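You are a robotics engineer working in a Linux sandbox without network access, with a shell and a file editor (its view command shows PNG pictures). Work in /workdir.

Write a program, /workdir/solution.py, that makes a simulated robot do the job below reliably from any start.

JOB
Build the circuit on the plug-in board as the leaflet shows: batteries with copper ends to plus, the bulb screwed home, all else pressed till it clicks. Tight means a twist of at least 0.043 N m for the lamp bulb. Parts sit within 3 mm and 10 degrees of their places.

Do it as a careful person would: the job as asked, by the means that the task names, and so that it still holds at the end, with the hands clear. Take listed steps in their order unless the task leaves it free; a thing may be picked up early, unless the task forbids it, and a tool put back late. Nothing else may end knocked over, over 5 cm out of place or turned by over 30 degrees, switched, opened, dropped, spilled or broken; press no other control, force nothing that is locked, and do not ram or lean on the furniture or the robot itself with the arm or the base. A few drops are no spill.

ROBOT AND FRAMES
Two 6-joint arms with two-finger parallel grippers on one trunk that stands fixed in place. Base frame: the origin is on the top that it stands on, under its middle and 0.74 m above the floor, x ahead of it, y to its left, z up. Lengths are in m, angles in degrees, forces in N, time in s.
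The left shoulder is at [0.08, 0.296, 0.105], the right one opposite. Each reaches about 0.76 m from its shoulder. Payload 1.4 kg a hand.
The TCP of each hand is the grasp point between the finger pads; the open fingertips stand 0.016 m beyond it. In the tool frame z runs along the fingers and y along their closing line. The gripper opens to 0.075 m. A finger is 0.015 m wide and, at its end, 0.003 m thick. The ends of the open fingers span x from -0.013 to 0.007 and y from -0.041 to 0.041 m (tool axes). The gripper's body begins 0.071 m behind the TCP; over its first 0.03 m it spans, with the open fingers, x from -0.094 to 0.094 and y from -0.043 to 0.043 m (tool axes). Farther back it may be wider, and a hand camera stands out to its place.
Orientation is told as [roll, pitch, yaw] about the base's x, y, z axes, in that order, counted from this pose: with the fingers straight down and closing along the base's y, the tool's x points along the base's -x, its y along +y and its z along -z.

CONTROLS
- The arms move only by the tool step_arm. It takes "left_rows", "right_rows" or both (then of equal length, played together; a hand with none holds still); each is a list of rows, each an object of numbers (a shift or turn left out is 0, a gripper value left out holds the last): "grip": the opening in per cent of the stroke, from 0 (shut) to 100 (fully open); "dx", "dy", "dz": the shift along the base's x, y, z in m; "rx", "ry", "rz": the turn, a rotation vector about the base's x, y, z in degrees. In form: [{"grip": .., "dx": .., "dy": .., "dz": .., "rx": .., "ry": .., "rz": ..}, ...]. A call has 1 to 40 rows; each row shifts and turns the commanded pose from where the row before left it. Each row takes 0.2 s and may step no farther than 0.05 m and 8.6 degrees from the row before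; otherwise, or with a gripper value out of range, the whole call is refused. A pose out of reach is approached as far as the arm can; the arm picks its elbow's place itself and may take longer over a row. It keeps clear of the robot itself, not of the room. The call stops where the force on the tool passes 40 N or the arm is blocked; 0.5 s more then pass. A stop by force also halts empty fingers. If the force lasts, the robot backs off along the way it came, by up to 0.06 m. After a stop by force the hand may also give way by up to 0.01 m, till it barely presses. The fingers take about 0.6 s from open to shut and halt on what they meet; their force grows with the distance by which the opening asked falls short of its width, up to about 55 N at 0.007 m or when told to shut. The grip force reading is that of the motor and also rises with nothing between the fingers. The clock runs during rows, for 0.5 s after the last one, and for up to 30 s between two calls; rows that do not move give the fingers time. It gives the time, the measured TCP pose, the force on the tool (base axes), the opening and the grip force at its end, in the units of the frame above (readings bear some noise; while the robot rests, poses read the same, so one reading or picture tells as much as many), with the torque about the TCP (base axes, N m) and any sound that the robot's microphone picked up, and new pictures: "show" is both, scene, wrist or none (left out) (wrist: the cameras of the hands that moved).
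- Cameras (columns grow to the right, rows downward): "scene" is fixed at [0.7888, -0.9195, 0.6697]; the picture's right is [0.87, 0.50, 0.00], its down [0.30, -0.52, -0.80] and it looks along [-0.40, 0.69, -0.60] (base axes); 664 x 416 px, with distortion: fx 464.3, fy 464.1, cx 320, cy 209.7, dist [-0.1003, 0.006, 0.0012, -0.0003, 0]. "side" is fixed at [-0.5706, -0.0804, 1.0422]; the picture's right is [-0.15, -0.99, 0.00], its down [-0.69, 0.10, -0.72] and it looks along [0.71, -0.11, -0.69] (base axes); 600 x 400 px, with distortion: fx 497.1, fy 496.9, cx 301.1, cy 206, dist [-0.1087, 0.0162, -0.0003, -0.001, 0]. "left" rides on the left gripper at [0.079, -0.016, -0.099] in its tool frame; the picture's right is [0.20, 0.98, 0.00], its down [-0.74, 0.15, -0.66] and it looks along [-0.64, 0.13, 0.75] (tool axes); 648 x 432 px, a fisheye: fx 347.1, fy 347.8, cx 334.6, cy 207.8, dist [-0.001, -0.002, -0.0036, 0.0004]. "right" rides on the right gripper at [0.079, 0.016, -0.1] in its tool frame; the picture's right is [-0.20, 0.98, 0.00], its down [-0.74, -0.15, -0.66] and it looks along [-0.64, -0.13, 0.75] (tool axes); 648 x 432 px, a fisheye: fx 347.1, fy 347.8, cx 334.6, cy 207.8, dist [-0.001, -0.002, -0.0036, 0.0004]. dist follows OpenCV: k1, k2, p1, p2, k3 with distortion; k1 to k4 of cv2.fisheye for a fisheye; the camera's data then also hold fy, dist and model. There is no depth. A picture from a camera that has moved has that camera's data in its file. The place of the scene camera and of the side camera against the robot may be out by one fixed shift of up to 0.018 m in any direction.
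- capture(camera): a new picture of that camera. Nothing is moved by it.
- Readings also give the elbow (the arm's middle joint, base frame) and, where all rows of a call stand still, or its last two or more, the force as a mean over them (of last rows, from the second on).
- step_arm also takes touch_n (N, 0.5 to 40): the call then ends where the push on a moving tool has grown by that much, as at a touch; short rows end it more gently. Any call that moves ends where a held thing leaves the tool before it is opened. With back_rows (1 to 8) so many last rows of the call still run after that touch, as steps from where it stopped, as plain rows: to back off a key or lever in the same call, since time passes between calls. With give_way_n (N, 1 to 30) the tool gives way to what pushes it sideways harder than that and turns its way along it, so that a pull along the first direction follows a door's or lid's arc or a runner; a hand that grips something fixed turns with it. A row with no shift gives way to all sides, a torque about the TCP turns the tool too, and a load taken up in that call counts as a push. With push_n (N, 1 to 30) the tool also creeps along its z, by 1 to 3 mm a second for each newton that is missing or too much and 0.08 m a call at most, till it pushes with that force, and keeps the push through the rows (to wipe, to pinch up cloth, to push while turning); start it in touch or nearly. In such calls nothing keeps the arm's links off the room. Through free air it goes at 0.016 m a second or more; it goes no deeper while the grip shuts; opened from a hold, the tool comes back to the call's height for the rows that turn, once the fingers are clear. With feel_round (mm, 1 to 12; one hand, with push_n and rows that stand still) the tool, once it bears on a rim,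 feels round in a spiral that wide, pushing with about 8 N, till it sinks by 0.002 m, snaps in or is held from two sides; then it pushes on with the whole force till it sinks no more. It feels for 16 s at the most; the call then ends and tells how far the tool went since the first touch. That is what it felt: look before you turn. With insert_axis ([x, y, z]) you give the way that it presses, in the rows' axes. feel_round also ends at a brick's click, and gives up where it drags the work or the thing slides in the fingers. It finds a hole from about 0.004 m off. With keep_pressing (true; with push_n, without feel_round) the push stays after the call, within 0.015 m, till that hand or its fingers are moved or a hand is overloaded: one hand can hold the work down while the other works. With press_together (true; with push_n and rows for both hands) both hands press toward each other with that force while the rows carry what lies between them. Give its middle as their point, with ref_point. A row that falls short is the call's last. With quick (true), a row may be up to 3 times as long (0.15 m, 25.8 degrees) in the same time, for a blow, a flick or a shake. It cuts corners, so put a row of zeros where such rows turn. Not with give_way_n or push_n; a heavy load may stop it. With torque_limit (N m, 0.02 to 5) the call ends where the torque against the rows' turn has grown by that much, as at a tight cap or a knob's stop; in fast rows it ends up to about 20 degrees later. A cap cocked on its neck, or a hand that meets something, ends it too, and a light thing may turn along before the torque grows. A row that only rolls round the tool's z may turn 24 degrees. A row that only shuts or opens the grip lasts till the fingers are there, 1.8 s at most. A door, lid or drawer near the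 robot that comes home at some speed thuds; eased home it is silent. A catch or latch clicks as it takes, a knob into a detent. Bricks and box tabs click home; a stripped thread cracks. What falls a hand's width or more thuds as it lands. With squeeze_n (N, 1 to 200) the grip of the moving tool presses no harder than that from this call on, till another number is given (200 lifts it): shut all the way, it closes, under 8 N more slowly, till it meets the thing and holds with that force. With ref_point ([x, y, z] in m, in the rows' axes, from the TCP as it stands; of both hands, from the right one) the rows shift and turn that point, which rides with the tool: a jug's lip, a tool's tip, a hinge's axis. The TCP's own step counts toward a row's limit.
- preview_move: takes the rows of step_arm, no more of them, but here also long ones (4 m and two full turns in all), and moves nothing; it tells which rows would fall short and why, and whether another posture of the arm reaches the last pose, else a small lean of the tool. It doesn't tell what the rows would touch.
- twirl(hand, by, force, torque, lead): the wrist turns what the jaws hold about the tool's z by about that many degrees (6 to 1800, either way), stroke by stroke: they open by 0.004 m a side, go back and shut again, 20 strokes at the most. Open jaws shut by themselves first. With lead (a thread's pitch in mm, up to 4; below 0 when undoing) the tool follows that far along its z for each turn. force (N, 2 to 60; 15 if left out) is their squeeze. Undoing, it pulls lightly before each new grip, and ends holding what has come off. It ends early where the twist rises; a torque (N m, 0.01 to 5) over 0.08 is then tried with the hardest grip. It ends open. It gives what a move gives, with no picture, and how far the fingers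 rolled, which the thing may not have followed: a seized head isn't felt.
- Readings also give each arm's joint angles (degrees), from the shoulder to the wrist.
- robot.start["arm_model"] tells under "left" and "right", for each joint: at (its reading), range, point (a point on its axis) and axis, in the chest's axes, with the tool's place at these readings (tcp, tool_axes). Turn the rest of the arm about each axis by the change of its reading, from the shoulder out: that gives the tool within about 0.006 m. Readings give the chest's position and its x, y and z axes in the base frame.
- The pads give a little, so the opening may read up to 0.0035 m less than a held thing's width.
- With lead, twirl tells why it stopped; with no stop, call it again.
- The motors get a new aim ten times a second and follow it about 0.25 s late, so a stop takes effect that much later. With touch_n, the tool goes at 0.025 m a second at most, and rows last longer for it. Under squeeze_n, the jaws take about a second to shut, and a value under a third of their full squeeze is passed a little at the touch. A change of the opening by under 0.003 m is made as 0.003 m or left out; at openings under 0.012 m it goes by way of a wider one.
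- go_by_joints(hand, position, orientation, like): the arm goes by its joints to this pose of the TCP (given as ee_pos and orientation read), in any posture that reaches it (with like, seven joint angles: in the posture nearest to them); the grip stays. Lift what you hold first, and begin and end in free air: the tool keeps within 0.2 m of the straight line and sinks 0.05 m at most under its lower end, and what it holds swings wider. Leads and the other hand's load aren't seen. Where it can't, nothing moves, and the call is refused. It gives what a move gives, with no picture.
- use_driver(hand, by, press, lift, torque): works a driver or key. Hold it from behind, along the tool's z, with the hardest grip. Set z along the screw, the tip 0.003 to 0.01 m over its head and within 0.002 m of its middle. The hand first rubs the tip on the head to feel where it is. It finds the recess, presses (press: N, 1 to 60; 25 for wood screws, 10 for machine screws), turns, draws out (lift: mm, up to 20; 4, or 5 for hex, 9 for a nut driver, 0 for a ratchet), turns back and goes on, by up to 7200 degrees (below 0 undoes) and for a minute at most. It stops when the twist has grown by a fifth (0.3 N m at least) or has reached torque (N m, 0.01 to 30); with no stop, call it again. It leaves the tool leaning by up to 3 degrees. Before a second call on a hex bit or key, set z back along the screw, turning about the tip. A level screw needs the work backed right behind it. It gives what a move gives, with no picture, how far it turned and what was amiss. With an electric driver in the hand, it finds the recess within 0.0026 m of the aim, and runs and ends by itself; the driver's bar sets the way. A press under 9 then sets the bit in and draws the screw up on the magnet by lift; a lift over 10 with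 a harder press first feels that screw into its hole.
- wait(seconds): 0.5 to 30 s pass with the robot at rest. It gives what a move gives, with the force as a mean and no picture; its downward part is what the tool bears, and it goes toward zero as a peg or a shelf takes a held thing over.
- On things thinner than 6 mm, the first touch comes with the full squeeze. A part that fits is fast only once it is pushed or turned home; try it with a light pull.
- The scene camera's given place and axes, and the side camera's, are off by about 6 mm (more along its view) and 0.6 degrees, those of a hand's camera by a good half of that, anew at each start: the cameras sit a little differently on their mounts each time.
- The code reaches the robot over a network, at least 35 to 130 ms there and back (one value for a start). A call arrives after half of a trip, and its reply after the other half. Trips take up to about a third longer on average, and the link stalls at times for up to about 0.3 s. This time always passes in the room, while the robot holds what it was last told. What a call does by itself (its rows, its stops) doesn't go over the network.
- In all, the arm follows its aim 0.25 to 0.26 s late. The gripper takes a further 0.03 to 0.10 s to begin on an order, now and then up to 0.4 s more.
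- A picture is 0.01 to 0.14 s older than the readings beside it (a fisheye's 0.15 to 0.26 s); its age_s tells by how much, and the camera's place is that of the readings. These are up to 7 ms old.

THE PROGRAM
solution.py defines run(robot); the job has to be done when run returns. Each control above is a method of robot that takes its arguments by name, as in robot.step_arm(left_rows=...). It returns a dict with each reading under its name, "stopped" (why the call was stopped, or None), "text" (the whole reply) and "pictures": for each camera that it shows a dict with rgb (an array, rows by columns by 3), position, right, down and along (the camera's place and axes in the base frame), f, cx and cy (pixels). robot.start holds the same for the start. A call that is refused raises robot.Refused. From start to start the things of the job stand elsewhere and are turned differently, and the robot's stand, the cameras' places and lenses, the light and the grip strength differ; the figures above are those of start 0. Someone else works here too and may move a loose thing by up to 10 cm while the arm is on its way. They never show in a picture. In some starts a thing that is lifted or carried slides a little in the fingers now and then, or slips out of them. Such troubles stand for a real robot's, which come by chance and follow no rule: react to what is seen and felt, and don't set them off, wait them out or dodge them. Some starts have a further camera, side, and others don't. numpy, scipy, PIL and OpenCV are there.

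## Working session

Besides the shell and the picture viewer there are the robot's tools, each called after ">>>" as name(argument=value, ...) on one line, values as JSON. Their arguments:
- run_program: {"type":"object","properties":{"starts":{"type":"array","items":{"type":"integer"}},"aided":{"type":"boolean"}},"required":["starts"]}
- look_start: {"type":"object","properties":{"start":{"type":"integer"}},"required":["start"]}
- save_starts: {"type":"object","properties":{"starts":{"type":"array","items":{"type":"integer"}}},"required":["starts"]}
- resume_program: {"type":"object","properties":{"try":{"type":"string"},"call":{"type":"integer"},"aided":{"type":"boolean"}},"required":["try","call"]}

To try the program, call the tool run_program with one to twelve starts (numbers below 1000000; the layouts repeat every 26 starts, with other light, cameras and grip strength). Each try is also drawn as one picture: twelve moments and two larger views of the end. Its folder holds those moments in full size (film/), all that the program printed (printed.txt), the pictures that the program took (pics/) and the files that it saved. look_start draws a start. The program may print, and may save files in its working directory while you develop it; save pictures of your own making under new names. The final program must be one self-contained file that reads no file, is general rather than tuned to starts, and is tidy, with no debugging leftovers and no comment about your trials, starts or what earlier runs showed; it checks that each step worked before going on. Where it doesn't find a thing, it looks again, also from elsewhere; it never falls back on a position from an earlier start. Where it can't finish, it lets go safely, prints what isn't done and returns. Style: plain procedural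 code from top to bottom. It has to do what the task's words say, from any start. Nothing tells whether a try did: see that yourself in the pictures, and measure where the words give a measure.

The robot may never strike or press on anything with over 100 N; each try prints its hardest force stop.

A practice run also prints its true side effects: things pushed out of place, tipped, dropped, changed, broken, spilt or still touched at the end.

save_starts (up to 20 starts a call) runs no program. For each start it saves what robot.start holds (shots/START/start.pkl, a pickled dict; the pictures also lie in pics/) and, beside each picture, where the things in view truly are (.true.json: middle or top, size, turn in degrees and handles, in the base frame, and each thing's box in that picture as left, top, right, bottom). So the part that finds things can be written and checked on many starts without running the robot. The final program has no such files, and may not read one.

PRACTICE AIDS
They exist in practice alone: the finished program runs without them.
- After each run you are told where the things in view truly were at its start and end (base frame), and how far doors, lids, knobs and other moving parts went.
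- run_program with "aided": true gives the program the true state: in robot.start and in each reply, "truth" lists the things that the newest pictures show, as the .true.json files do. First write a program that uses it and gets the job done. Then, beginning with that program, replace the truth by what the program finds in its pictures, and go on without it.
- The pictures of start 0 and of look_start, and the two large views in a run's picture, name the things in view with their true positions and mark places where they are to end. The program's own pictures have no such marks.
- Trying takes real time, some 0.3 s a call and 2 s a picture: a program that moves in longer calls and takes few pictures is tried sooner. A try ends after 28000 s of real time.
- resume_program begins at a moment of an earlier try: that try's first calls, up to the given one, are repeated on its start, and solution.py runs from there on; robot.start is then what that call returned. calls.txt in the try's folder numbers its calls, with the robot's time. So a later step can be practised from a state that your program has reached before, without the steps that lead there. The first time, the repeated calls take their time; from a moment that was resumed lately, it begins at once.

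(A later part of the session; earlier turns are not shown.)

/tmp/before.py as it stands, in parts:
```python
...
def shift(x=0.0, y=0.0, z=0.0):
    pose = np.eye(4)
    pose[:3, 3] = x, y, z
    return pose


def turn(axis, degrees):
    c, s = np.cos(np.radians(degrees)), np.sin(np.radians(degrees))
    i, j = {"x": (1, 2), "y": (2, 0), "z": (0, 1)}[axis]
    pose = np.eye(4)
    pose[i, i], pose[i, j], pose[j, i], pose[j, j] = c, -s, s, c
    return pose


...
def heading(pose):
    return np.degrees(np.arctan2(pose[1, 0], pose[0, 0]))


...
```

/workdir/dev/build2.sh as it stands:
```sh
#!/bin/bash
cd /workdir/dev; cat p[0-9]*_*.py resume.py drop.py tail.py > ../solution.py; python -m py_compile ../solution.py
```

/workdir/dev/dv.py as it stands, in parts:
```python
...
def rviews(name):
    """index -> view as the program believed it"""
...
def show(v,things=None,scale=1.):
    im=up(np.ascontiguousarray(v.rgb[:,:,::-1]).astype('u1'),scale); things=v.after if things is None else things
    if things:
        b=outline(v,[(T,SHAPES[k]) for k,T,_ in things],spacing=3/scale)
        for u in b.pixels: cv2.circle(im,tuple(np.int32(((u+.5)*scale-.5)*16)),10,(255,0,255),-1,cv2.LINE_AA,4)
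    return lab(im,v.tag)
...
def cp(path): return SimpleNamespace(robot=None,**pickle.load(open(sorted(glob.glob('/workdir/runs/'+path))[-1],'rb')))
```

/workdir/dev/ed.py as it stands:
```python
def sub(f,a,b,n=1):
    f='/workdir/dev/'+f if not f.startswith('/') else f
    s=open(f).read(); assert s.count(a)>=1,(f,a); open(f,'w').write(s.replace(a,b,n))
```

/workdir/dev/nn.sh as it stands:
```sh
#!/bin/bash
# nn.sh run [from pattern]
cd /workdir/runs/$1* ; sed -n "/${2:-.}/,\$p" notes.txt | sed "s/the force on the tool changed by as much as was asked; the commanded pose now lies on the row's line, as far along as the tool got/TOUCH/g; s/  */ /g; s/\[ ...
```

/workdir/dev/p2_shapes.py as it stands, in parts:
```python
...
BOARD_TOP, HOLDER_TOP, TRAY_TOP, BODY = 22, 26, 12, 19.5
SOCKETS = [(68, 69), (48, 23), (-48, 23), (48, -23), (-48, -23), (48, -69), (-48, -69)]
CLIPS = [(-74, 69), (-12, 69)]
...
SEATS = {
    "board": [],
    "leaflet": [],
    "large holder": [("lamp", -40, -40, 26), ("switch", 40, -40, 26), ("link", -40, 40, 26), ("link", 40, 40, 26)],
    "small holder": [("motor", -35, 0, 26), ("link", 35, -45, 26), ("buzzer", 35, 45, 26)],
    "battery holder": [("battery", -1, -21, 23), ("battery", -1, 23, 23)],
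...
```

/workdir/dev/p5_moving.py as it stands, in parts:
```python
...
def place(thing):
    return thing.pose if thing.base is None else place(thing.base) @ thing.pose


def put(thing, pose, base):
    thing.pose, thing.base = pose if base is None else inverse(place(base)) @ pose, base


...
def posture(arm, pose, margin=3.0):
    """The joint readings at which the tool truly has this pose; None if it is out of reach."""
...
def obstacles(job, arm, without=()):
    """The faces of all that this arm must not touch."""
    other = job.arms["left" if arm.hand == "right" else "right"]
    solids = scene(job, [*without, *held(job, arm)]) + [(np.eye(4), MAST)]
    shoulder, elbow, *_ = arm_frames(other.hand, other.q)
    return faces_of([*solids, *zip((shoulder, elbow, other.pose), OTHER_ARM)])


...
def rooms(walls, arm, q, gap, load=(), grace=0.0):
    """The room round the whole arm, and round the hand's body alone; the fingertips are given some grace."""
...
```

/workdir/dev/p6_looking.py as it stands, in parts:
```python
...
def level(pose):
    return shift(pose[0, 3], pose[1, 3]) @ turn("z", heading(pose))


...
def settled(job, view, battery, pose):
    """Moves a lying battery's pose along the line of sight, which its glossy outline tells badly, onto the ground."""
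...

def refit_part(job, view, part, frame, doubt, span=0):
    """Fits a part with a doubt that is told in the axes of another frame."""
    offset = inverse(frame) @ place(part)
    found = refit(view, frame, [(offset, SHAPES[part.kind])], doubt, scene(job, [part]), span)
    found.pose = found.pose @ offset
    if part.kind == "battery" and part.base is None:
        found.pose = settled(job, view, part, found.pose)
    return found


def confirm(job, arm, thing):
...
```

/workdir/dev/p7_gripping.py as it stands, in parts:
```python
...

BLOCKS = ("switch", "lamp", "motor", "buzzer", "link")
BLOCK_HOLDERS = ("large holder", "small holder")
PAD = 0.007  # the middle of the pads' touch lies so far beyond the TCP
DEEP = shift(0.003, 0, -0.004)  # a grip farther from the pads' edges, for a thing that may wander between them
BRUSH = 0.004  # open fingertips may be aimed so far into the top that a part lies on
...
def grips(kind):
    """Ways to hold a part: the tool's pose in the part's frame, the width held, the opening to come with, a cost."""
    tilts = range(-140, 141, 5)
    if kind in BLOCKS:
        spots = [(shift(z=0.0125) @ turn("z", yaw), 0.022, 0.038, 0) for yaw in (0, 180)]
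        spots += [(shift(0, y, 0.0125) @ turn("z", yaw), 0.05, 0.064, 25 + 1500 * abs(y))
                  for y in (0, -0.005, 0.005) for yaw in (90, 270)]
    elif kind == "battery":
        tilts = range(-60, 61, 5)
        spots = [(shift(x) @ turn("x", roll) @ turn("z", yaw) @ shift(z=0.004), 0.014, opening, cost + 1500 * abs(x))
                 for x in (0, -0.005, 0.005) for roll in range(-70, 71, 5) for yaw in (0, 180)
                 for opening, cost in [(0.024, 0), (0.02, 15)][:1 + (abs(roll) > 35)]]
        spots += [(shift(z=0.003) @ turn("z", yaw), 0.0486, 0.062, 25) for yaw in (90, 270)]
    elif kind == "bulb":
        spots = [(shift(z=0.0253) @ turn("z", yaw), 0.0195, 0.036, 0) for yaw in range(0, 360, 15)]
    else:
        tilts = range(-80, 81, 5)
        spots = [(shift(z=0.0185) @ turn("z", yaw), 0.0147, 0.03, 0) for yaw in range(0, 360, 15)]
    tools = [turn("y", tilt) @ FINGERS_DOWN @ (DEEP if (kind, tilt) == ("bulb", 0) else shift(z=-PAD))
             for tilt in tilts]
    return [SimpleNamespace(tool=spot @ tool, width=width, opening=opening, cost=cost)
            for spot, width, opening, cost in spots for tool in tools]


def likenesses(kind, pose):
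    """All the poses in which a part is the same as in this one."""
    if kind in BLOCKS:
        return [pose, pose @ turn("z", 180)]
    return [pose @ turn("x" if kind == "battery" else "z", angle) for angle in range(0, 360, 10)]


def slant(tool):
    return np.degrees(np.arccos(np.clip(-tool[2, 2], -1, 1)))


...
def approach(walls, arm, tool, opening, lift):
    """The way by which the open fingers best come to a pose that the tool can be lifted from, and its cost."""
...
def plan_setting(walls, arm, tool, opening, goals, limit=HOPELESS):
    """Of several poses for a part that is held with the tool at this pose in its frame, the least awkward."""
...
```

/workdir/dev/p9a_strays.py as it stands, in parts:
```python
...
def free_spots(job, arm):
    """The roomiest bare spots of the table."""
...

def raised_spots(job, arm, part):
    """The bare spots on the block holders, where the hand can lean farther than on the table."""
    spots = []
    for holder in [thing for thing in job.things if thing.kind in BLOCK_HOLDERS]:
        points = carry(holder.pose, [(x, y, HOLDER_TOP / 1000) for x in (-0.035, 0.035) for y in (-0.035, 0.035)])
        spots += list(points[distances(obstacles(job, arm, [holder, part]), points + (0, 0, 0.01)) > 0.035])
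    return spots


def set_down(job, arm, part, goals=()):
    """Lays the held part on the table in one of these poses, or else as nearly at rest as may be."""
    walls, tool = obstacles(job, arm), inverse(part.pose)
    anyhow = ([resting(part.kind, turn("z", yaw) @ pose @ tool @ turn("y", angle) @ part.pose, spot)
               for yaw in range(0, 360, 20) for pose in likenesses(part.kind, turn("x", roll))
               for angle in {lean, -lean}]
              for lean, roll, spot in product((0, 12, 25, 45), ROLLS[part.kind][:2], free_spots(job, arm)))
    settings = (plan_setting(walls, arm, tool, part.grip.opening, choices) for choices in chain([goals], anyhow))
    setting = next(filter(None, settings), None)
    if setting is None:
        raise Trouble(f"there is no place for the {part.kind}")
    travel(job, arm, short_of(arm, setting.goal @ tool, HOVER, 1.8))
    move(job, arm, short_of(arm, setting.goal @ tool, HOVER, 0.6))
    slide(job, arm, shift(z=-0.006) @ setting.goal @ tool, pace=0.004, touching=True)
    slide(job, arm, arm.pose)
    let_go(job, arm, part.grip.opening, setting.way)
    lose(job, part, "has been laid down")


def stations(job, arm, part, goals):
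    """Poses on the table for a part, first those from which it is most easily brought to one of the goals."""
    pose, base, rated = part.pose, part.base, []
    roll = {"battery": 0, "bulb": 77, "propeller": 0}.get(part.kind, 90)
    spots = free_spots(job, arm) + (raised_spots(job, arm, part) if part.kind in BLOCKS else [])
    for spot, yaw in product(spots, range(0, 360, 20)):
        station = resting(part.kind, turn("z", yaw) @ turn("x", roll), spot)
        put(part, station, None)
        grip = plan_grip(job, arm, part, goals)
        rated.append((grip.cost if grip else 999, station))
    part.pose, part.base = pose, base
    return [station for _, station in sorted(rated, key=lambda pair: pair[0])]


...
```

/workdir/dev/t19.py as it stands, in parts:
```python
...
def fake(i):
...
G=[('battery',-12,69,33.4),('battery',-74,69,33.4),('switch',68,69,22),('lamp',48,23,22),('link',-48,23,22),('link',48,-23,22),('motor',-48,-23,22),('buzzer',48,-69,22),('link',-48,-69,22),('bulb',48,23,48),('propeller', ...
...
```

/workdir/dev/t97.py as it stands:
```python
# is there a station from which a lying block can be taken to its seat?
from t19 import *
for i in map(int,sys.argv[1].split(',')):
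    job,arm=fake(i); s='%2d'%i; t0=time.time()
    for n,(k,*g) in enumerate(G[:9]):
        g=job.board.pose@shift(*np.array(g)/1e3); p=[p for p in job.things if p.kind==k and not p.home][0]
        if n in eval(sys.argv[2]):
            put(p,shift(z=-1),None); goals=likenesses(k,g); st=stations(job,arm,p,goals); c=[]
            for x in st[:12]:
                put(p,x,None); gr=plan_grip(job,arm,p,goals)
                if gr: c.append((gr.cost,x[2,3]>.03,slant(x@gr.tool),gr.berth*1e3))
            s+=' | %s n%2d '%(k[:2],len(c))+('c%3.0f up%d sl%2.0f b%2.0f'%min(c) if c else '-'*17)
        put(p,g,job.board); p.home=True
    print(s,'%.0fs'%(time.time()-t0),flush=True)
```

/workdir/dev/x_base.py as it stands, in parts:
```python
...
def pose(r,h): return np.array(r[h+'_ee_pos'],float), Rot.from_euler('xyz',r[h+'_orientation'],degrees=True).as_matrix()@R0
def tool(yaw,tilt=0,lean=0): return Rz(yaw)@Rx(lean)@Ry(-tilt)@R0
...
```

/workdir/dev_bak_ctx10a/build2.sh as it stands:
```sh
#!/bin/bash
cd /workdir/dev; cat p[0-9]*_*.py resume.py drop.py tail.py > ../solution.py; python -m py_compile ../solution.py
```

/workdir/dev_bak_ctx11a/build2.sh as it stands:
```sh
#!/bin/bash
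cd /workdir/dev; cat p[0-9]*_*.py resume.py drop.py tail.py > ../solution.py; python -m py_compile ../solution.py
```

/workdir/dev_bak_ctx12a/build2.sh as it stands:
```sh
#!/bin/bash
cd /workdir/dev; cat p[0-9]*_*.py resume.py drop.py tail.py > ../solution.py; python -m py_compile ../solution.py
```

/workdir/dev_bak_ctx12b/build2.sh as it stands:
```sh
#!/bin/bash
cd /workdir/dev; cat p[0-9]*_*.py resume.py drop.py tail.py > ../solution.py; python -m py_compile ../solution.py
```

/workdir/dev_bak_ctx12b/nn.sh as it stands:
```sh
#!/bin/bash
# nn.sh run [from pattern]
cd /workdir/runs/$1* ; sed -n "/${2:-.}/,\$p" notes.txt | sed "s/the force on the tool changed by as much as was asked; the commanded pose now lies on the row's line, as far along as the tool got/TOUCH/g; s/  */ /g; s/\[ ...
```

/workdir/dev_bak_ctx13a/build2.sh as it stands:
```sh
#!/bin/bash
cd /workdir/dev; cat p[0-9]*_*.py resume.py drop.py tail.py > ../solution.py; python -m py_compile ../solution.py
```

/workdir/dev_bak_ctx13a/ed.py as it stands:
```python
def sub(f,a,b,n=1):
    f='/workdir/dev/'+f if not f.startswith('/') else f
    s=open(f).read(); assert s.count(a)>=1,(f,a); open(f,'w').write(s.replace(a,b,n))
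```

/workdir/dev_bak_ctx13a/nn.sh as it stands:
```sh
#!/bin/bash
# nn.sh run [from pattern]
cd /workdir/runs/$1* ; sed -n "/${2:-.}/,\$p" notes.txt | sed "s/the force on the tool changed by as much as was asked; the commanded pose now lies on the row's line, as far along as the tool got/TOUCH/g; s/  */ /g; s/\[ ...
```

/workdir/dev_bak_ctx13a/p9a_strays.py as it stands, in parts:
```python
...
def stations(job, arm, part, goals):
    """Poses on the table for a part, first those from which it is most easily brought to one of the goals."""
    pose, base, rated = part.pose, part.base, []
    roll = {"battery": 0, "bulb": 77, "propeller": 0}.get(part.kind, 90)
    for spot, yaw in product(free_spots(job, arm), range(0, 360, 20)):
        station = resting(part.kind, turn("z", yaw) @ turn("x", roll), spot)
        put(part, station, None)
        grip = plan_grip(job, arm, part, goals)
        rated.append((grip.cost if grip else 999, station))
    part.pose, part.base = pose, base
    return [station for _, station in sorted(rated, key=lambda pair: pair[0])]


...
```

```bash
cd /workdir/dev
cat > t99.py <<'E'
# which grips can set a block into its seat / holder seats steeply, and how steeply
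from t19 import *
for i in map(int,sys.argv[1].split(',')):
    job,arm=fake(i); s='%2d'%i; t0=time.time()
    for n,(k,*g) in enumerate(G[:9]):
        g=job.board.pose@shift(*np.array(g)/1e3); p=[p for p in job.things if p.kind==k and not p.home][0]
        if n>=2:
            walls=obstacles(job,arm,[p]); r=[]
            for goals in (likenesses(k,g),likenesses(k,place(p))):
                best={1:0,-1:0}
                for gr in grips(k):
                    if gr.width>.04 and slant(gr.tool)<66 and slant(gr.tool)>=30 and plan_setting(walls,arm,gr.tool,gr.opening,goals):
                        side=1 if gr.tool[2,0]>0 else -1   # +1: camera side up
                        best[side]=max(best[side],slant(gr.tool))
                r.append('%2.0f,%2.0f'%(best[1],best[-1]))
            s+=' |%s %s h%s'%(k[:2],*r)
        put(p,g,job.board); p.home=True
    print(s,'%.0fs'%(time.time()-t0),flush=True)
E
(python t99.py 0,2,4,6,8,10,12 > /tmp/a.txt & python t99.py 14,16,18,20,22,24,25 > /tmp/b.txt; wait); cat /tmp/a.txt /tmp/b.txt
```

```text
 0 |sw  0,50 h50,60 |la  0,60 h50,60 |li  0,60 h 0,60 |li  0,60 h 0,60 |mo  0,60 h 0,45 |bu  0,60 h 0,60 |li  0,50 h 0,35 5s
 2 |sw  0,50 h 0,60 |la  0,60 h 0,60 |li  0,60 h 0,60 |li  0,60 h 0,60 |mo  0,60 h 0,45 |bu  0,60 h 0,50 |li  0,60 h35, 0 4s
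 4 |sw  0,50 h50,60 |la  0,60 h50,60 |li  0,60 h 0,60 |li  0,60 h35,60 |mo  0,60 h 0,60 |bu 50,60 h 0,60 |li  0,60 h 0,60 4s
 6 |sw  0,50 h50,60 |la  0,60 h50,60 |li  0,60 h 0,60 |li  0,60 h35,60 |mo  0,60 h 0,60 |bu  0,60 h 0,60 |li  0,55 h 0,55 5s
 8 |sw  0,50 h50,60 |la 35,60 h50,60 |li  0,60 h35,60 |li 50,60 h35,60 |mo 35,60 h 0,50 |bu 50,60 h 0,50 |li 35,55 h35, 0 4s
10 |sw  0,50 h50,60 |la  0,60 h50,60 |li  0,60 h35,60 |li  0,60 h35,60 |mo  0,60 h 0,60 |bu 50,60 h 0,60 |li  0,50 h 0,55 5s
12 |sw  0,50 h50,60 |la  0,60 h50,60 |li  0,60 h35,60 |li  0,60 h35,60 |mo  0,60 h 0,60 |bu 50,60 h 0,60 |li  0,60 h 0,60 4s
14 |sw  0,50 h50,60 |la  0,50 h50,60 |li  0,50 h35,60 |li  0,35 h35,60 |mo  0,35 h35,60 |bu 35, 0 h35,60 |li 35, 0 h35,60 5s
16 |sw  0,50 h35,30 |la 35,60 h35, 0 |li 35,60 h 0,50 |li 50,60 h 0,50 |mo 50,60 h 0, 0 |bu 50,60 h35,60 |li 50,60 h50,60 5s
18 |sw  0,50 h50,60 |la  0,60 h50,60 |li  0,60 h35,60 |li  0,60 h35,60 |mo  0,60 h 0,60 |bu  0,60 h 0,60 |li  0,60 h 0,60 4s
20 |sw  0,50 h50,60 |la 35,60 h50,60 |li  0,60 h35,60 |li 50,60 h35,60 |mo 50,60 h 0,60 |bu 50,60 h 0,60 |li 50,60 h 0,40 6s
22 |sw  0,50 h 0,50 |la  0,60 h 0,40 |li  0,60 h 0,60 |li  0,50 h 0,60 |mo  0,60 h 0, 0 |bu  0,40 h35,60 |li 50,60 h50,60 3s
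24 |sw  0,50 h50,60 |la  0,60 h50,60 |li  0,60 h 0,60 |li  0,60 h35,60 |mo  0,60 h 0,60 |bu  0,60 h 0,60 |li  0,50 h 0,60 5s
25 |sw  0,50 h50,60 |la  0,60 h50,60 |li  0,60 h 0,60 |li  0,60 h 0,60 |mo  0,60 h40,60 |bu  0,60 h 0,60 |li  0,55 h35,40 4s
```

```bash
cd /workdir/dev && cp -r ../dev ../dev_bak_ctx14a && python - <<'E'
from ed import sub
sub('p7_gripping.py','''        spots += [(shift(0, y, 0.0125) @ turn("z", yaw), 0.05, 0.064, 25 + 1500 * abs(y))
                  for y in (0, -0.005, 0.005) for yaw in (90, 270)]
''','''        spots += [(shift(0, y, z) @ turn("z", yaw), 0.05, 0.064, cost) for yaw in (90, 270)
                  for y, z, cost in ((0, 0.0125, 25), (-0.006, 0.016, 35), (0.006, 0.016, 35))]
''')
sub('p7_gripping.py','''BLOCK_HOLDERS = ("large holder", "small holder")
''','')
s=open('p9a_strays.py').read(); a=s.index('def raised_spots'); b=s.index('def set_down'); s=s[:a]+s[b:]
s=s.replace('''    spots = free_spots(job, arm) + (raised_spots(job, arm, part) if part.kind in BLOCKS else [])
    for spot, yaw in product(spots, range(0, 360, 20)):
''','''    for spot, yaw in product(free_spots(job, arm), range(0, 360, 20)):
''')
open('p9a_strays.py','w').write(s)
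E
grep -n BLOCK_HOLDERS p*.py; (timeout 560 python t97.py 0,2,7,13,14,16 '(2,6,8)' > /tmp/a.txt & timeout 560 python t97.py 18,22,4,9,25,11 '(2,6,8)' > /tmp/b.txt; wait); cat /tmp/a.txt /tmp/b.txt
```

```text
p9b_room.py:62:    for holder in [thing for thing in job.things if thing.kind in BLOCK_HOLDERS]:
 0 | sw n12 c116 up0 sl40 b11 | mo n12 c 90 up0 sl35 b18 | li n12 c116 up0 sl40 b33 75s
 2 | sw n12 c117 up0 sl40 b11 | mo n12 c 90 up0 sl35 b18 | li n12 c 90 up0 sl35 b18 86s
 7 | sw n12 c116 up0 sl40 b11 | mo n12 c 90 up0 sl35 b18 | li n 0 ----------------- 69s
13 | sw n12 c116 up0 sl40 b11 | mo n12 c 90 up0 sl35 b18 | li n12 c 91 up0 sl35 b18 74s
14 | sw n12 c117 up0 sl40 b11 | mo n 0 ----------------- | li n12 c215 up0 sl55 b 1 76s
16 | sw n 8 c117 up0 sl40 b11 | mo n12 c 92 up0 sl35 b18 | li n12 c 93 up0 sl35 b18 77s
18 | sw n12 c117 up0 sl40 b11 | mo n12 c 90 up0 sl35 b18 | li n12 c 91 up0 sl35 b18 91s
22 | sw n12 c116 up0 sl40 b11 | mo n12 c 91 up0 sl35 b18 | li n12 c 90 up0 sl35 b18 68s
 4 | sw n12 c117 up0 sl40 b11 | mo n12 c 90 up0 sl35 b18 | li n12 c 91 up0 sl35 b18 73s
 9 | sw n12 c116 up0 sl40 b11 | mo n12 c 90 up0 sl35 b18 | li n12 c 90 up0 sl35 b18 94s
25 | sw n11 c117 up0 sl40 b11 | mo n12 c 90 up0 sl35 b18 | li n12 c 90 up0 sl35 b18 75s
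11 | sw n12 c116 up0 sl40 b11 | mo n12 c 90 up0 sl35 b18 | li n12 c 90 up0 sl35 b18 90s
```

```bash
cd /workdir/dev && sed -i 's/if thing.kind in BLOCK_HOLDERS\]/if thing.kind in ("large holder", "small holder")]/' p9b_room.py && cat p9b_room.py && ./build2.sh && cat resume.txt drop.txt
```

```text
# ---------------------------------------------------------------- making room for the hand

def can_slide(job, arm, holder, goal):
    """Tells whether a holder can be pushed straight to a pose without meeting anything or leaving the table."""
    walls, rim = obstacles(job, arm, family(job, holder)), corners_of(holder.kind, np.eye(4)) * (1, 1, 0) + (0, 0, 0.01)
    rim = np.linspace(rim[:, None], rim[None], 12).reshape(-1, 3)
    rooms_left = [distances(walls, carry(nudged(holder.pose, share * difference(holder.pose, goal)), rim)).min()
                  for share in np.linspace(0, 1, 17)]
    return (min(rooms_left[1:]) > min(rooms_left[0] - 0.001, 0.012) and on_table(job, goal[None, :3, 3])[0] > -0.07
            and np.linalg.norm((goal[:3, 3] - arm_foot(arm.hand))[:2]) > 0.2)


def handle(job, arm, holder, goal):
    """The grip and the block by which a holder is best dragged to a pose; None if there's none."""
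    plans = [(grip, block) for block in family(job, holder)[1:]
             if (grip := plan_grip(job, arm, block, [goal @ block.pose]))]
    return min(plans, key=lambda plan: plan[0].cost, default=None)


def drag(job, arm, holder, goal):
    """Drags a holder over the table to a pose, aiming past it by as much as the soft arm trails."""
    plan = handle(job, arm, holder, goal)
    if plan is None:
        raise Trouble(f"the {holder.kind} can't be dragged")
    grip, block = plan
    take(job, arm, block, grip)
    tool, aim = inverse(holder.pose) @ arm.pose, arm.pose
    try:
        for _ in range(4):
            way = difference(arm.pose, goal @ tool) * (1, 1, 0, 0, 0, 1)
            postures = [posture(arm, nudged(aim, share * way), -2.0) for share in np.linspace(0.2, 1, 5)]
            if np.linalg.norm(way[:2]) < 0.004 or apart(aim, arm.pose)[0] > 0.05 or postures[-1] is None:
                break
            move(job, arm, *postures, touching=True)
            aim = nudged(aim, way)
        slide(job, arm, arm.pose)
    finally:
        holder.pose, holder.sure = level(arm.pose @ inverse(tool)), False
        block.pose, block.base = block.origin
        let_go(job, arm, grip.opening, grip.way)
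    inspect(job, arm, holder)


def put_back(job, arm, holder):
    distance, angle = apart(holder.pose, holder.due)
    if distance > 0.02 or angle > 15:
        drag(job, arm, holder, holder.due)
    else:
        holder.due = None


def make_room(job, arm, parts):
    """Drags aside a holder whose blocks would be in the hand's way at these parts; tells whether it did."""
    def berth_with(holder, pose):
        start, holder.pose = holder.pose, pose
        plans = [plan_grip(job, arm, part) for part in parts]
        holder.pose = start
        return min(min(grip.berth, BERTH) if grip else 0.0 for grip in plans)

    for holder in [thing for thing in job.things if thing.kind in ("large holder", "small holder")]:
        wanted = berth_with(holder, shift(z=-1)) - 0.0015
        if wanted < berth_with(holder, holder.pose) + 0.003:
            continue
        for distance, direction in product((0.035, 0.07, 0.1, 0.13, 0.16), range(0, 360, 15)):
            goal = shift(*carry(turn("z", direction), (distance, 0, 0))) @ holder.pose
            plan = can_slide(job, arm, holder, goal) and handle(job, arm, holder, goal)
            if plan and plan[0].cost < 50 and berth_with(holder, goal) > wanted:
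                holder.due = holder.pose if holder.due is None else holder.due
                drag(job, arm, holder, goal)
                return True
    return False
041_start484/cp_step2.pkl 4
{2:['mid'],4:['lift']}
```

>>> resume_program(try="041_start484", call=72)

```text
start 484: the program ran to its end; ended at 159 s after 19 calls; force stops 0; side effects: none; picture: runs/045_start484/film.png
truly, at the start (base frame, m): circuit board middle [0.34, 0.288, 0.02], turned -147.0 degrees; battery middle [0.099, -0.032, 0.023], turned -153.0 degrees; battery middle [0.119, -0.071, 0.023], turned -153.0 degrees; switch block middle [0.111, 0.131, 0.035], turned -145.0 degrees; link block middle [0.496, 0.441, 0.03], turned -148.0 degrees; lamp block middle [0.176, 0.177, 0.036], turned -145.0 degrees; motor block middle [0.579, 0.44, 0.048], turned -148.0 degrees; link block middle [0.222, 0.111, 0.03], turned -145.0 degrees; link block middle [0.157, 0.065, 0.03], turned -145.0 degrees; buzzer block middle [0.543, 0.365, 0.035], turned -148.0 degrees; lamp bulb middle [0.62, 0.608, 0.03], turned -140.0 degrees; toy propeller middle [0.651, 0.563, 0.023], turned -140.0 degrees; small block holder middle [0.549, 0.421, 0.013], turned -148.0 degrees; battery holder middle [0.108, -0.051, 0.011], turned -153.0 degrees; leaflet middle [0.488, 0.01, 0.133], turned -135.0 degrees; large block holder middle [0.166, 0.121, 0.013], turned -145.0 degrees
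truly, at the end (base frame, m): circuit board middle [0.339, 0.287, 0.02], turned -148.0 degrees; battery middle [0.439, 0.269, 0.033], turned -147.0 degrees; battery middle [0.387, 0.235, 0.033], turned -148.0 degrees; switch block middle [-0.022, 0.071, 0.025], turned -153.0 degrees; link block middle [0.496, 0.441, 0.03], turned -148.0 degrees; lamp block middle [0.176, 0.176, 0.036], turned -145.0 degrees; motor block middle [0.579, 0.44, 0.048], turned -148.0 degrees; link block middle [0.222, 0.111, 0.03], turned -145.0 degrees; link block middle [0.157, 0.065, 0.03], turned -145.0 degrees; buzzer block middle [0.543, 0.365, 0.035], turned -148.0 degrees; lamp bulb middle [0.62, 0.608, 0.03], turned -140.0 degrees; toy propeller middle [0.651, 0.563, 0.023], turned -140.0 degrees; large block holder middle [0.167, 0.121, 0.013], turned -145.0 degrees; battery holder middle [0.108, -0.052, 0.011], turned -153.0 degrees; leaflet middle [0.488, 0.01, 0.133], turned -135.0 degrees
the switch slipped out; trying again
the switch can't be gripped; trying again
the switch can't be gripped; trying again
the switch can't be gripped; trying again
the switch can't be gripped; trying again
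n run
    try: _run(_Proxy(robot))
         ~~~~^^^^^^^^^^^^^^^
  File "solution.py", line 1997, in run
    install(job, arm, kind, shift(x / 1000, y / 1000, (BOARD_TOP + z) / 1000))
    ~~~~~~~^^^^^^^^^^^^^^^^^^^^^^^^^^^^^^^^^^^^^^^^^^^^^^^^^^^^^^^^^^^^^^^^^^^
  File "<string>", line 6, in w
  File "solution.py", line 1925, in install
    if part := advance(job, arm, kind, seat):
               ~~~~~~~^^^^^^^^^^^^^^^^^^^^^^
  File "<string>", line 6, in w
  File "solution.py", line 1888, in advance
    part = held(job, arm)[0] if held(job, arm) else fetch(job, arm, kind, seat)
                                                    ~~~~~^^^^^^^^^^^^^^^^^^^^^^
  File "solution.py", line 1879, in fetch
    return turn_over(job, arm, part, goals)
  File "solution.py", line 1772, in turn_over
    raise Trouble(f"the {part.kind} can't be gripped")
<run_path>.Trouble: the switch can't be gripped

calls 20 pics 6 real 41 cpu 7
```

```bash
cd /workdir/dev && echo "041_start468/cp_step2.pkl 4" > resume.txt && echo "{2:['mid'],3:['hover'],4:['mid']}" > drop.txt && ./build2.sh
```

```text
(no output)
```

>>> resume_program(try="041_start468", call=126)

```text
start 468: the program ran to its end; ended at 270 s after 21 calls; force stops 0; side effects: none; picture: runs/046_start468/film.png
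truly, at the start (base frame, m): circuit board middle [0.374, -0.196, 0.02], turned -59.0 degrees; battery middle [0.623, -0.493, 0.023], turned -63.0 degrees; battery middle [0.663, -0.473, 0.023], turned -63.0 degrees; switch block middle [0.552, -0.417, 0.035], turned -45.0 degrees; link block middle [0.142, -0.126, 0.03], turned -47.0 degrees; lamp block middle [0.495, -0.36, 0.036], turned -45.0 degrees; motor block middle [0.127, -0.044, 0.048], turned -47.0 degrees; link block middle [0.552, -0.304, 0.03], turned -45.0 degrees; link block middle [0.609, -0.36, 0.03], turned -45.0 degrees; buzzer block middle [0.208, -0.064, 0.035], turned -47.0 degrees; lamp bulb middle [0.212, 0.105, 0.03], turned -38.0 degrees; toy propeller middle [0.249, 0.145, 0.023], turned -38.0 degrees; bulb holder middle [0.234, 0.133, 0.011], turned -38.0 degrees; leaflet middle [0.618, -0.042, 0.133], turned -37.0 degrees; small block holder middle [0.151, -0.07, 0.013], turned -47.0 degrees
truly, at the end (base frame, m): circuit board middle [0.374, -0.196, 0.02], turned -59.0 degrees; battery middle [0.426, -0.15, 0.034], turned -59.0 degrees; battery middle [0.394, -0.097, 0.033], turned -59.0 degrees; switch block middle [0.567, -0.48, 0.011], turned 49.0 degrees; link block middle [0.142, -0.126, 0.03], turned -47.0 degrees; lamp block middle [0.496, -0.36, 0.036], turned -45.0 degrees; motor block middle [0.127, -0.044, 0.048], turned -47.0 degrees; link block middle [0.552, -0.303, 0.03], turned -45.0 degrees; link block middle [0.609, -0.36, 0.03], turned -45.0 degrees; buzzer block middle [0.208, -0.064, 0.035], turned -47.0 degrees; lamp bulb middle [0.212, 0.105, 0.03], turned -38.0 degrees; toy propeller middle [0.249, 0.145, 0.023], turned -38.0 degrees; large block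 holder middle [0.552, -0.36, 0.013], turned -45.0 degrees; leaflet middle [0.618, -0.042, 0.133], turned -37.0 degrees; battery holder middle [0.646, -0.484, 0.011], turned -61.0 degrees
the switch slipped out; trying again
the switch can't be gripped; trying again
the switch can't be gripped; trying again
the switch can't be gripped; trying again
the switch can't be gripped; trying again
n run
    try: _run(_Proxy(robot))
         ~~~~^^^^^^^^^^^^^^^
  File "solution.py", line 1997, in run
    install(job, arm, kind, shift(x / 1000, y / 1000, (BOARD_TOP + z) / 1000))
    ~~~~~~~^^^^^^^^^^^^^^^^^^^^^^^^^^^^^^^^^^^^^^^^^^^^^^^^^^^^^^^^^^^^^^^^^^^
  File "<string>", line 6, in w
  File "solution.py", line 1925, in install
    if part := advance(job, arm, kind, seat):
               ~~~~~~~^^^^^^^^^^^^^^^^^^^^^^
  File "<string>", line 6, in w
  File "solution.py", line 1888, in advance
    part = held(job, arm)[0] if held(job, arm) else fetch(job, arm, kind, seat)
                                                    ~~~~~^^^^^^^^^^^^^^^^^^^^^^
  File "solution.py", line 1879, in fetch
    return turn_over(job, arm, part, goals)
  File "solution.py", line 1772, in turn_over
    raise Trouble(f"the {part.kind} can't be gripped")
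<run_path>.Trouble: the switch can't be gripped

calls 22 pics 7 real 42 cpu 9
```

```bash
cd /workdir/dev && ./nn.sh 046 . 170 | grep -v "stops so far" | tail -32 | grep -v refit_part; cat > t100.py <<'E'
from dv import *
import sys
ims=[]
for r in ('045','046'):
    V=rviews(r); ks=sorted(V)[-1:]
    ims+=[show(V[k],scale=1.0) for k in ks]
cv2.imwrite('/workdir/v/a.jpg',np.hstack(ims),[1,85])
E
python t100.py
```

```text
0 t239 checkpoint step2
2 t243 follow large holder [1.71 -0.13 1.69 0.1 -0.2 -0.35] 0.82 498 0.64 z 1.0
2 t243 learn large holder [551.79 -378.88 1. ] -47.18 share 0.82 498 col 0.64 [0. 0.93 0.78 0.06 2.95 -5.51]
5 t247 follow large holder [-2.44 -0.96 1.64 -0.25 0.08 0.41] 0.79 553 0.81 z 2.35
7 t248 follow large holder [0.11 -0. -0.34 -0.01 -0.26 0.1 ] 0.77 678 0.79 z 2.01
9 t251 take switch gap 21.0 miss [-1.74 0. -1.48 0. -0.25 0. ]
11 t254 DROP mid [545.9 -431.96 121.81]
13 t256 insert Trouble: the switch slipped out
13 t256 advance Trouble: the switch slipped out
15 t258 patches switch wrist 5 [552. -505. 0.] [808. -319. 0.] [805. -115. 0.] [784. -258. 0.]
17 t259 patches switch wrist 4 [548. -503. -0.] [575. -241. 0.] [748. -295. 0.] [803. -271. 0.]
17 t259 identify switch False [547.52 -434.23 28.29] tilt 0.53 large holder
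19 t266 patches switch wrist 3 [574. -510. 0.] [807. -93. 0.] [1354. 185. 0.]
21 t270 identify switch True [567.28 -502.3 11.91] tilt 92.93 None
21 t270 advance Trouble: the switch can't be gripped
21 t270 advance Trouble: the switch can't be gripped
21 t270 advance Trouble: the switch can't be gripped
21 t270 advance Trouble: the switch can't be gripped
21 t270 advance Trouble: the switch can't be gripped
21 t270 install Trouble: the switch can't be gripped
21 t270 checkpoint fail
```

View /workdir/v/a.jpg

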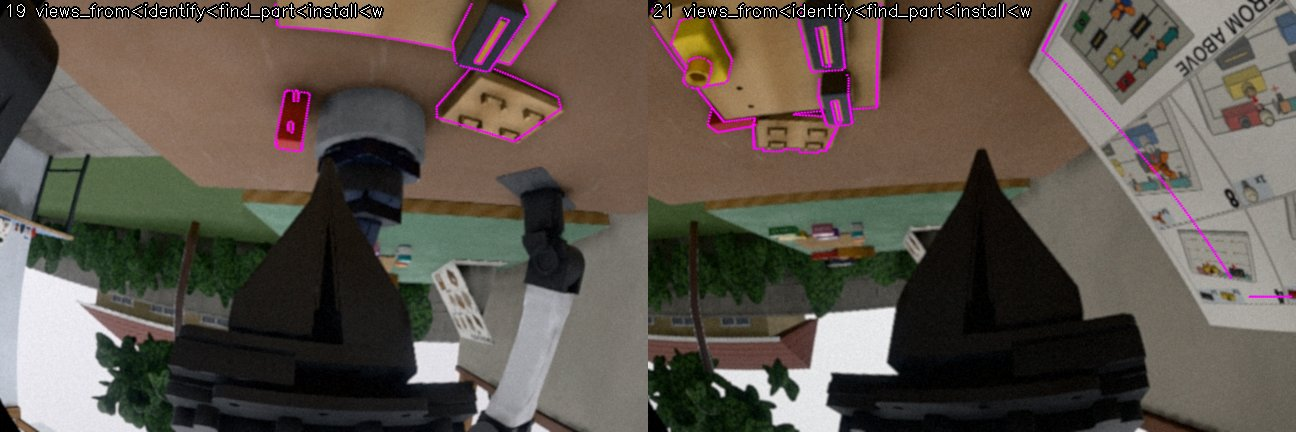

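```bash
cd /workdir/dev && cat > t101.py <<'E'
from dv import *
import sys
job=cp(sys.argv[1]+'*/cp_fail.pkl'); arm=max(job.arms.values(),key=lambda a:len(a.sightings))
p=[t for t in job.things if t.base is None and t.kind in BLOCKS][0]
print(np.round(place(p),3))
for t in job.things:
    if t.kind in SEATS: print(t.kind,np.round(t.pose[:3,3]*1e3),round(heading(t.pose)))
walls=obstacles(job,arm,[p])
for g in grips(p.kind):
    tool=place(p)@g.tool
    if slant(tool)<42 and g.cost<30:
        q=posture(arm,tool)
        print('%3.0f'%slant(tool),np.round(tool[:3,0],1),None if q is None else (np.round(q),np.round(np.array(rooms(walls,arm,q,g.opening,grace=BRUSH))*1e3,1)), approach(walls,arm,tool,g.opening,.012) is not None)
E
python t101.py 046
```

```text
[[-0.513 -0.097 -0.853  0.567]
 [-0.852 -0.062  0.519 -0.502]
 [-0.103  0.993 -0.051  0.012]
 [ 0.     0.     0.     1.   ]]
board [ 374. -208.    1.] -60
leaflet [628. -43. -11.] -38
large holder [ 549. -378.    2.] -47
small holder [152. -74.   0.] -49
battery holder [ 638. -507.    3.] -65
bulb holder [243. 131.  -1.] -39
 38 [-0.6  0.5 -0.6] (array([-22.,  37.,  86.,  18.,  88.,  16.]), array([-4.9, 15.2])) False
 33 [-0.7  0.5 -0.5] (array([-22.,  41.,  78.,  27.,  87.,  16.]), array([-3.7, 19.8])) False
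 29 [-0.7  0.5 -0.5] (array([-23.,  45.,  68.,  37.,  86.,  16.]), array([-2.6, 30.5])) False
 24 [-0.8  0.5 -0.4] (array([-23.,  51.,  57.,  48.,  85.,  15.]), array([-1.5, 40.3])) False
 19 [-0.8  0.5 -0.3] (array([-23.,  59.,  42.,  61.,  84.,  15.]), array([-0.6, 42. ])) False
 14 [-0.8  0.5 -0.2] None False
 10 [-0.8  0.5 -0.1] None False
  7 [-0.9  0.5 -0.1] None False
  6 [-0.9  0.5  0. ] None False
  9 [-0.9  0.5  0.1] None False
 13 [-0.8  0.5  0.2] None False
 18 [-0.8  0.5  0.3] None False
 23 [-0.8  0.4  0.4] None False
 28 [-0.8  0.4  0.5] None False
 33 [-0.8  0.4  0.5] None False
 37 [-0.7  0.4  0.6] None False
 37 [ 0.7 -0.4 -0.6] None False
 33 [ 0.8 -0.4 -0.5] None False
 28 [ 0.8 -0.4 -0.5] None False
 23 [ 0.8 -0.4 -0.4] None False
 18 [ 0.8 -0.5 -0.3] None False
 13 [ 0.8 -0.5 -0.2] None False
  9 [ 0.9 -0.5 -0.1] None False
  6 [ 0.9 -0.5 -0. ] None False
  7 [ 0.9 -0.5  0.1] None False
 10 [ 0.8 -0.5  0.1] None False
 14 [ 0.8 -0.5  0.2] None False
 19 [ 0.8 -0.5  0.3] None False
 24 [ 0.8 -0.5  0.4] None False
 29 [ 0.7 -0.5  0.5] None False
 33 [ 0.7 -0.5  0.5] None False
 38 [ 0.6 -0.5  0.6] None False
```

```bash
cd /workdir/dev && python - <<'E'
from ed import sub
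sub('p6_looking.py','''def refit_part(job, view, part, frame, doubt, span=0):
    """Fits a part with a doubt that is told in the axes of another frame."""
''','''def refit_part(job, view, part, frame, doubt, span=0):
    """Fits a part with a doubt that is told in the axes of another frame; one that lies is taken to lie flat."""
''')
sub('p6_looking.py','''        found.pose = settled(job, view, part, found.pose)
''','''        found.pose = settled(job, view, part, found.pose)
    elif part.kind in BLOCKS and part.base is None and abs(found.pose[2, 1]) > 0.98:
        found.pose = shift(z=found.pose[2, 3]) @ level(found.pose) @ turn("x", 90 * np.sign(found.pose[2, 1]))
''')
sub('p7_gripping.py','''BLOCKS = ("switch", "lamp", "motor", "buzzer", "link")
''','')
sub('p2_shapes.py','''SOCKETS = [''','''BLOCKS = ("switch", "lamp", "motor", "buzzer", "link")
SOCKETS = [''')
E
sed -i 's/^print(np.round(place(p),3))/T=place(p); put(p,shift(z=T[2,3])@level(T)@turn("x",90*np.sign(T[2,1])),None); print(plan_grip(job,arm,p))/' t101.py; python t101.py 046 | head -22 | cut -c1-150; ./build2.sh
```

```text
None
board [ 374. -208.    1.] -60
leaflet [628. -43. -11.] -38
large holder [ 549. -378.    2.] -47
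small holder [152. -74.   0.] -49
battery holder [ 638. -507.    3.] -65
bulb holder [243. 131.  -1.] -39
 40 [-0.7  0.4 -0.6] (array([-20.,  36.,  88.,  16.,  94.,  14.]), array([-6.7, 11.8])) False
 35 [-0.7  0.4 -0.6] (array([-20.,  40.,  80.,  25.,  93.,  14.]), array([-5.3, 14.7])) False
 30 [-0.7  0.4 -0.5] (array([-21.,  44.,  70.,  35.,  92.,  15.]), array([-4.3, 25.7])) False
 25 [-0.8  0.5 -0.4] (array([-21.,  50.,  60.,  46.,  91.,  15.]), array([-3.2, 33.4])) False
 20 [-0.8  0.5 -0.3] (array([-21.,  57.,  45.,  58.,  90.,  15.]), array([-2. , 33.3])) False
 15 [-0.8  0.5 -0.3] None False
 10 [-0.8  0.5 -0.2] None False
  5 [-0.9  0.5 -0.1] None False
  0 [-0.9  0.5 -0. ] None False
  5 [-0.9  0.5  0.1] None False
 10 [-0.8  0.5  0.2] None False
 15 [-0.8  0.5  0.3] None False
 20 [-0.8  0.5  0.3] None False
 25 [-0.8  0.5  0.4] None False
 30 [-0.7  0.4  0.5] None False
```

```bash
cd /workdir/dev && python - <<'E'
from ed import sub
sub('p7_gripping.py','''        spots += [(shift(0, y, z) @ turn("z", yaw), 0.05, 0.064, cost) for yaw in (90, 270)
                  for y, z, cost in ((0, 0.0125, 25), (-0.006, 0.016, 35), (0.006, 0.016, 35))]
''','''        spots += [(shift(0, y, z) @ turn("z", yaw), 0.05, 0.064, 35 if y else 25)
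                  for y, z in [(0, 0.0125), *product((-0.006, 0.006), (0.016, 0.008))] for yaw in (90, 270)]
''')
E
python t101.py 046 | head -5 | cut -c1-250; ./build2.sh
```

```text
namespace(tool=array([[-0.    , -1.    , -0.    ,  0.    ],
       [-0.342 ,  0.    , -0.9397,  0.0126],
       [ 0.9397,  0.    , -0.342 ,  0.0104],
       [ 0.    ,  0.    ,  0.    ,  1.    ]]), width=0.05, opening=0.064, cost=np.float64(75.6263172253829), way=array([-0.0094,  0.0056,  0.03  ]), berth=np.float64(0.03228330774052447))
board [ 374. -208.    1.] -60
```

>>> resume_program(try="041_start468", call=126)

```text
start 468: the program ran to its end; ended at 2582 s after 1068 calls; force stops 0; side effects: none; picture: runs/047_start468/film.png
truly, at the start (base frame, m): circuit board middle [0.374, -0.196, 0.02], turned -59.0 degrees; battery middle [0.623, -0.493, 0.023], turned -63.0 degrees; battery middle [0.663, -0.473, 0.023], turned -63.0 degrees; switch block middle [0.552, -0.417, 0.035], turned -45.0 degrees; link block middle [0.142, -0.126, 0.03], turned -47.0 degrees; lamp block middle [0.495, -0.36, 0.036], turned -45.0 degrees; motor block middle [0.127, -0.044, 0.048], turned -47.0 degrees; link block middle [0.552, -0.304, 0.03], turned -45.0 degrees; link block middle [0.609, -0.36, 0.03], turned -45.0 degrees; buzzer block middle [0.208, -0.064, 0.035], turned -47.0 degrees; lamp bulb middle [0.212, 0.105, 0.03], turned -38.0 degrees; toy propeller middle [0.249, 0.145, 0.023], turned -38.0 degrees; bulb holder middle [0.234, 0.133, 0.011], turned -38.0 degrees; leaflet middle [0.618, -0.042, 0.133], turned -37.0 degrees; small block holder middle [0.151, -0.07, 0.013], turned -47.0 degrees
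truly, at the end (base frame, m): circuit board middle [0.374, -0.196, 0.02], turned -59.0 degrees; battery middle [0.426, -0.15, 0.034], turned -59.0 degrees; battery middle [0.394, -0.097, 0.033], turned -59.0 degrees; switch block middle [0.468, -0.219, 0.031], turned -59.0 degrees; link block middle [0.228, -0.124, 0.011], turned -148.0 degrees; lamp block middle [0.419, -0.225, 0.032], turned -58.0 degrees; motor block middle [0.127, -0.044, 0.048], turned -47.0 degrees; link block middle [0.552, -0.303, 0.03], turned -45.0 degrees; link block middle [0.609, -0.359, 0.03], turned -45.0 degrees; buzzer block middle [0.208, -0.064, 0.035], turned -47.0 degrees; lamp bulb middle [0.212, 0.105, 0.03], turned -38.0 degrees; toy propeller middle [0.249, 0.145, 0.023], turned -38.0 degrees
the switch slipped out; trying again
the lamp slipped out; trying again
the link slipped out; trying again
the link has been missed; trying again
the link can't be found; trying again
the link can't be found; trying again
the link can't be found; trying again
the link can't be found; trying again
Traceback (most recent call last):
  File "solution.py", line 2071, in run
    try: _run(_Proxy(robot))
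         ~~~~^^^^^^^^^^^^^^^
  File "solution.py", line 1999, in run
    install(job, arm, kind, shift(x / 1000, y / 1000, (BOARD_TOP + z) / 1000))
    ~~~~~~~^^^^^^^^^^^^^^^^^^^^^^^^^^^^^^^^^^^^^^^^^^^^^^^^^^^^^^^^^^^^^^^^^^^
  File "<string>", line 6, in w
  File "solution.py", line 1925, in install
    find_part(job, arm, job.lost[0], seat)
    ~~~~~~~~~^^^^^^^^^^^^^^^^^^^^^^^^^^^^^
  File "solution.py", line 1710, in find_part
    raise Trouble(f"the {part.kind} can't be found")
<run_path>.Trouble: the link can't be found

calls 1069 pics 511 real 3191 cpu 1055
```

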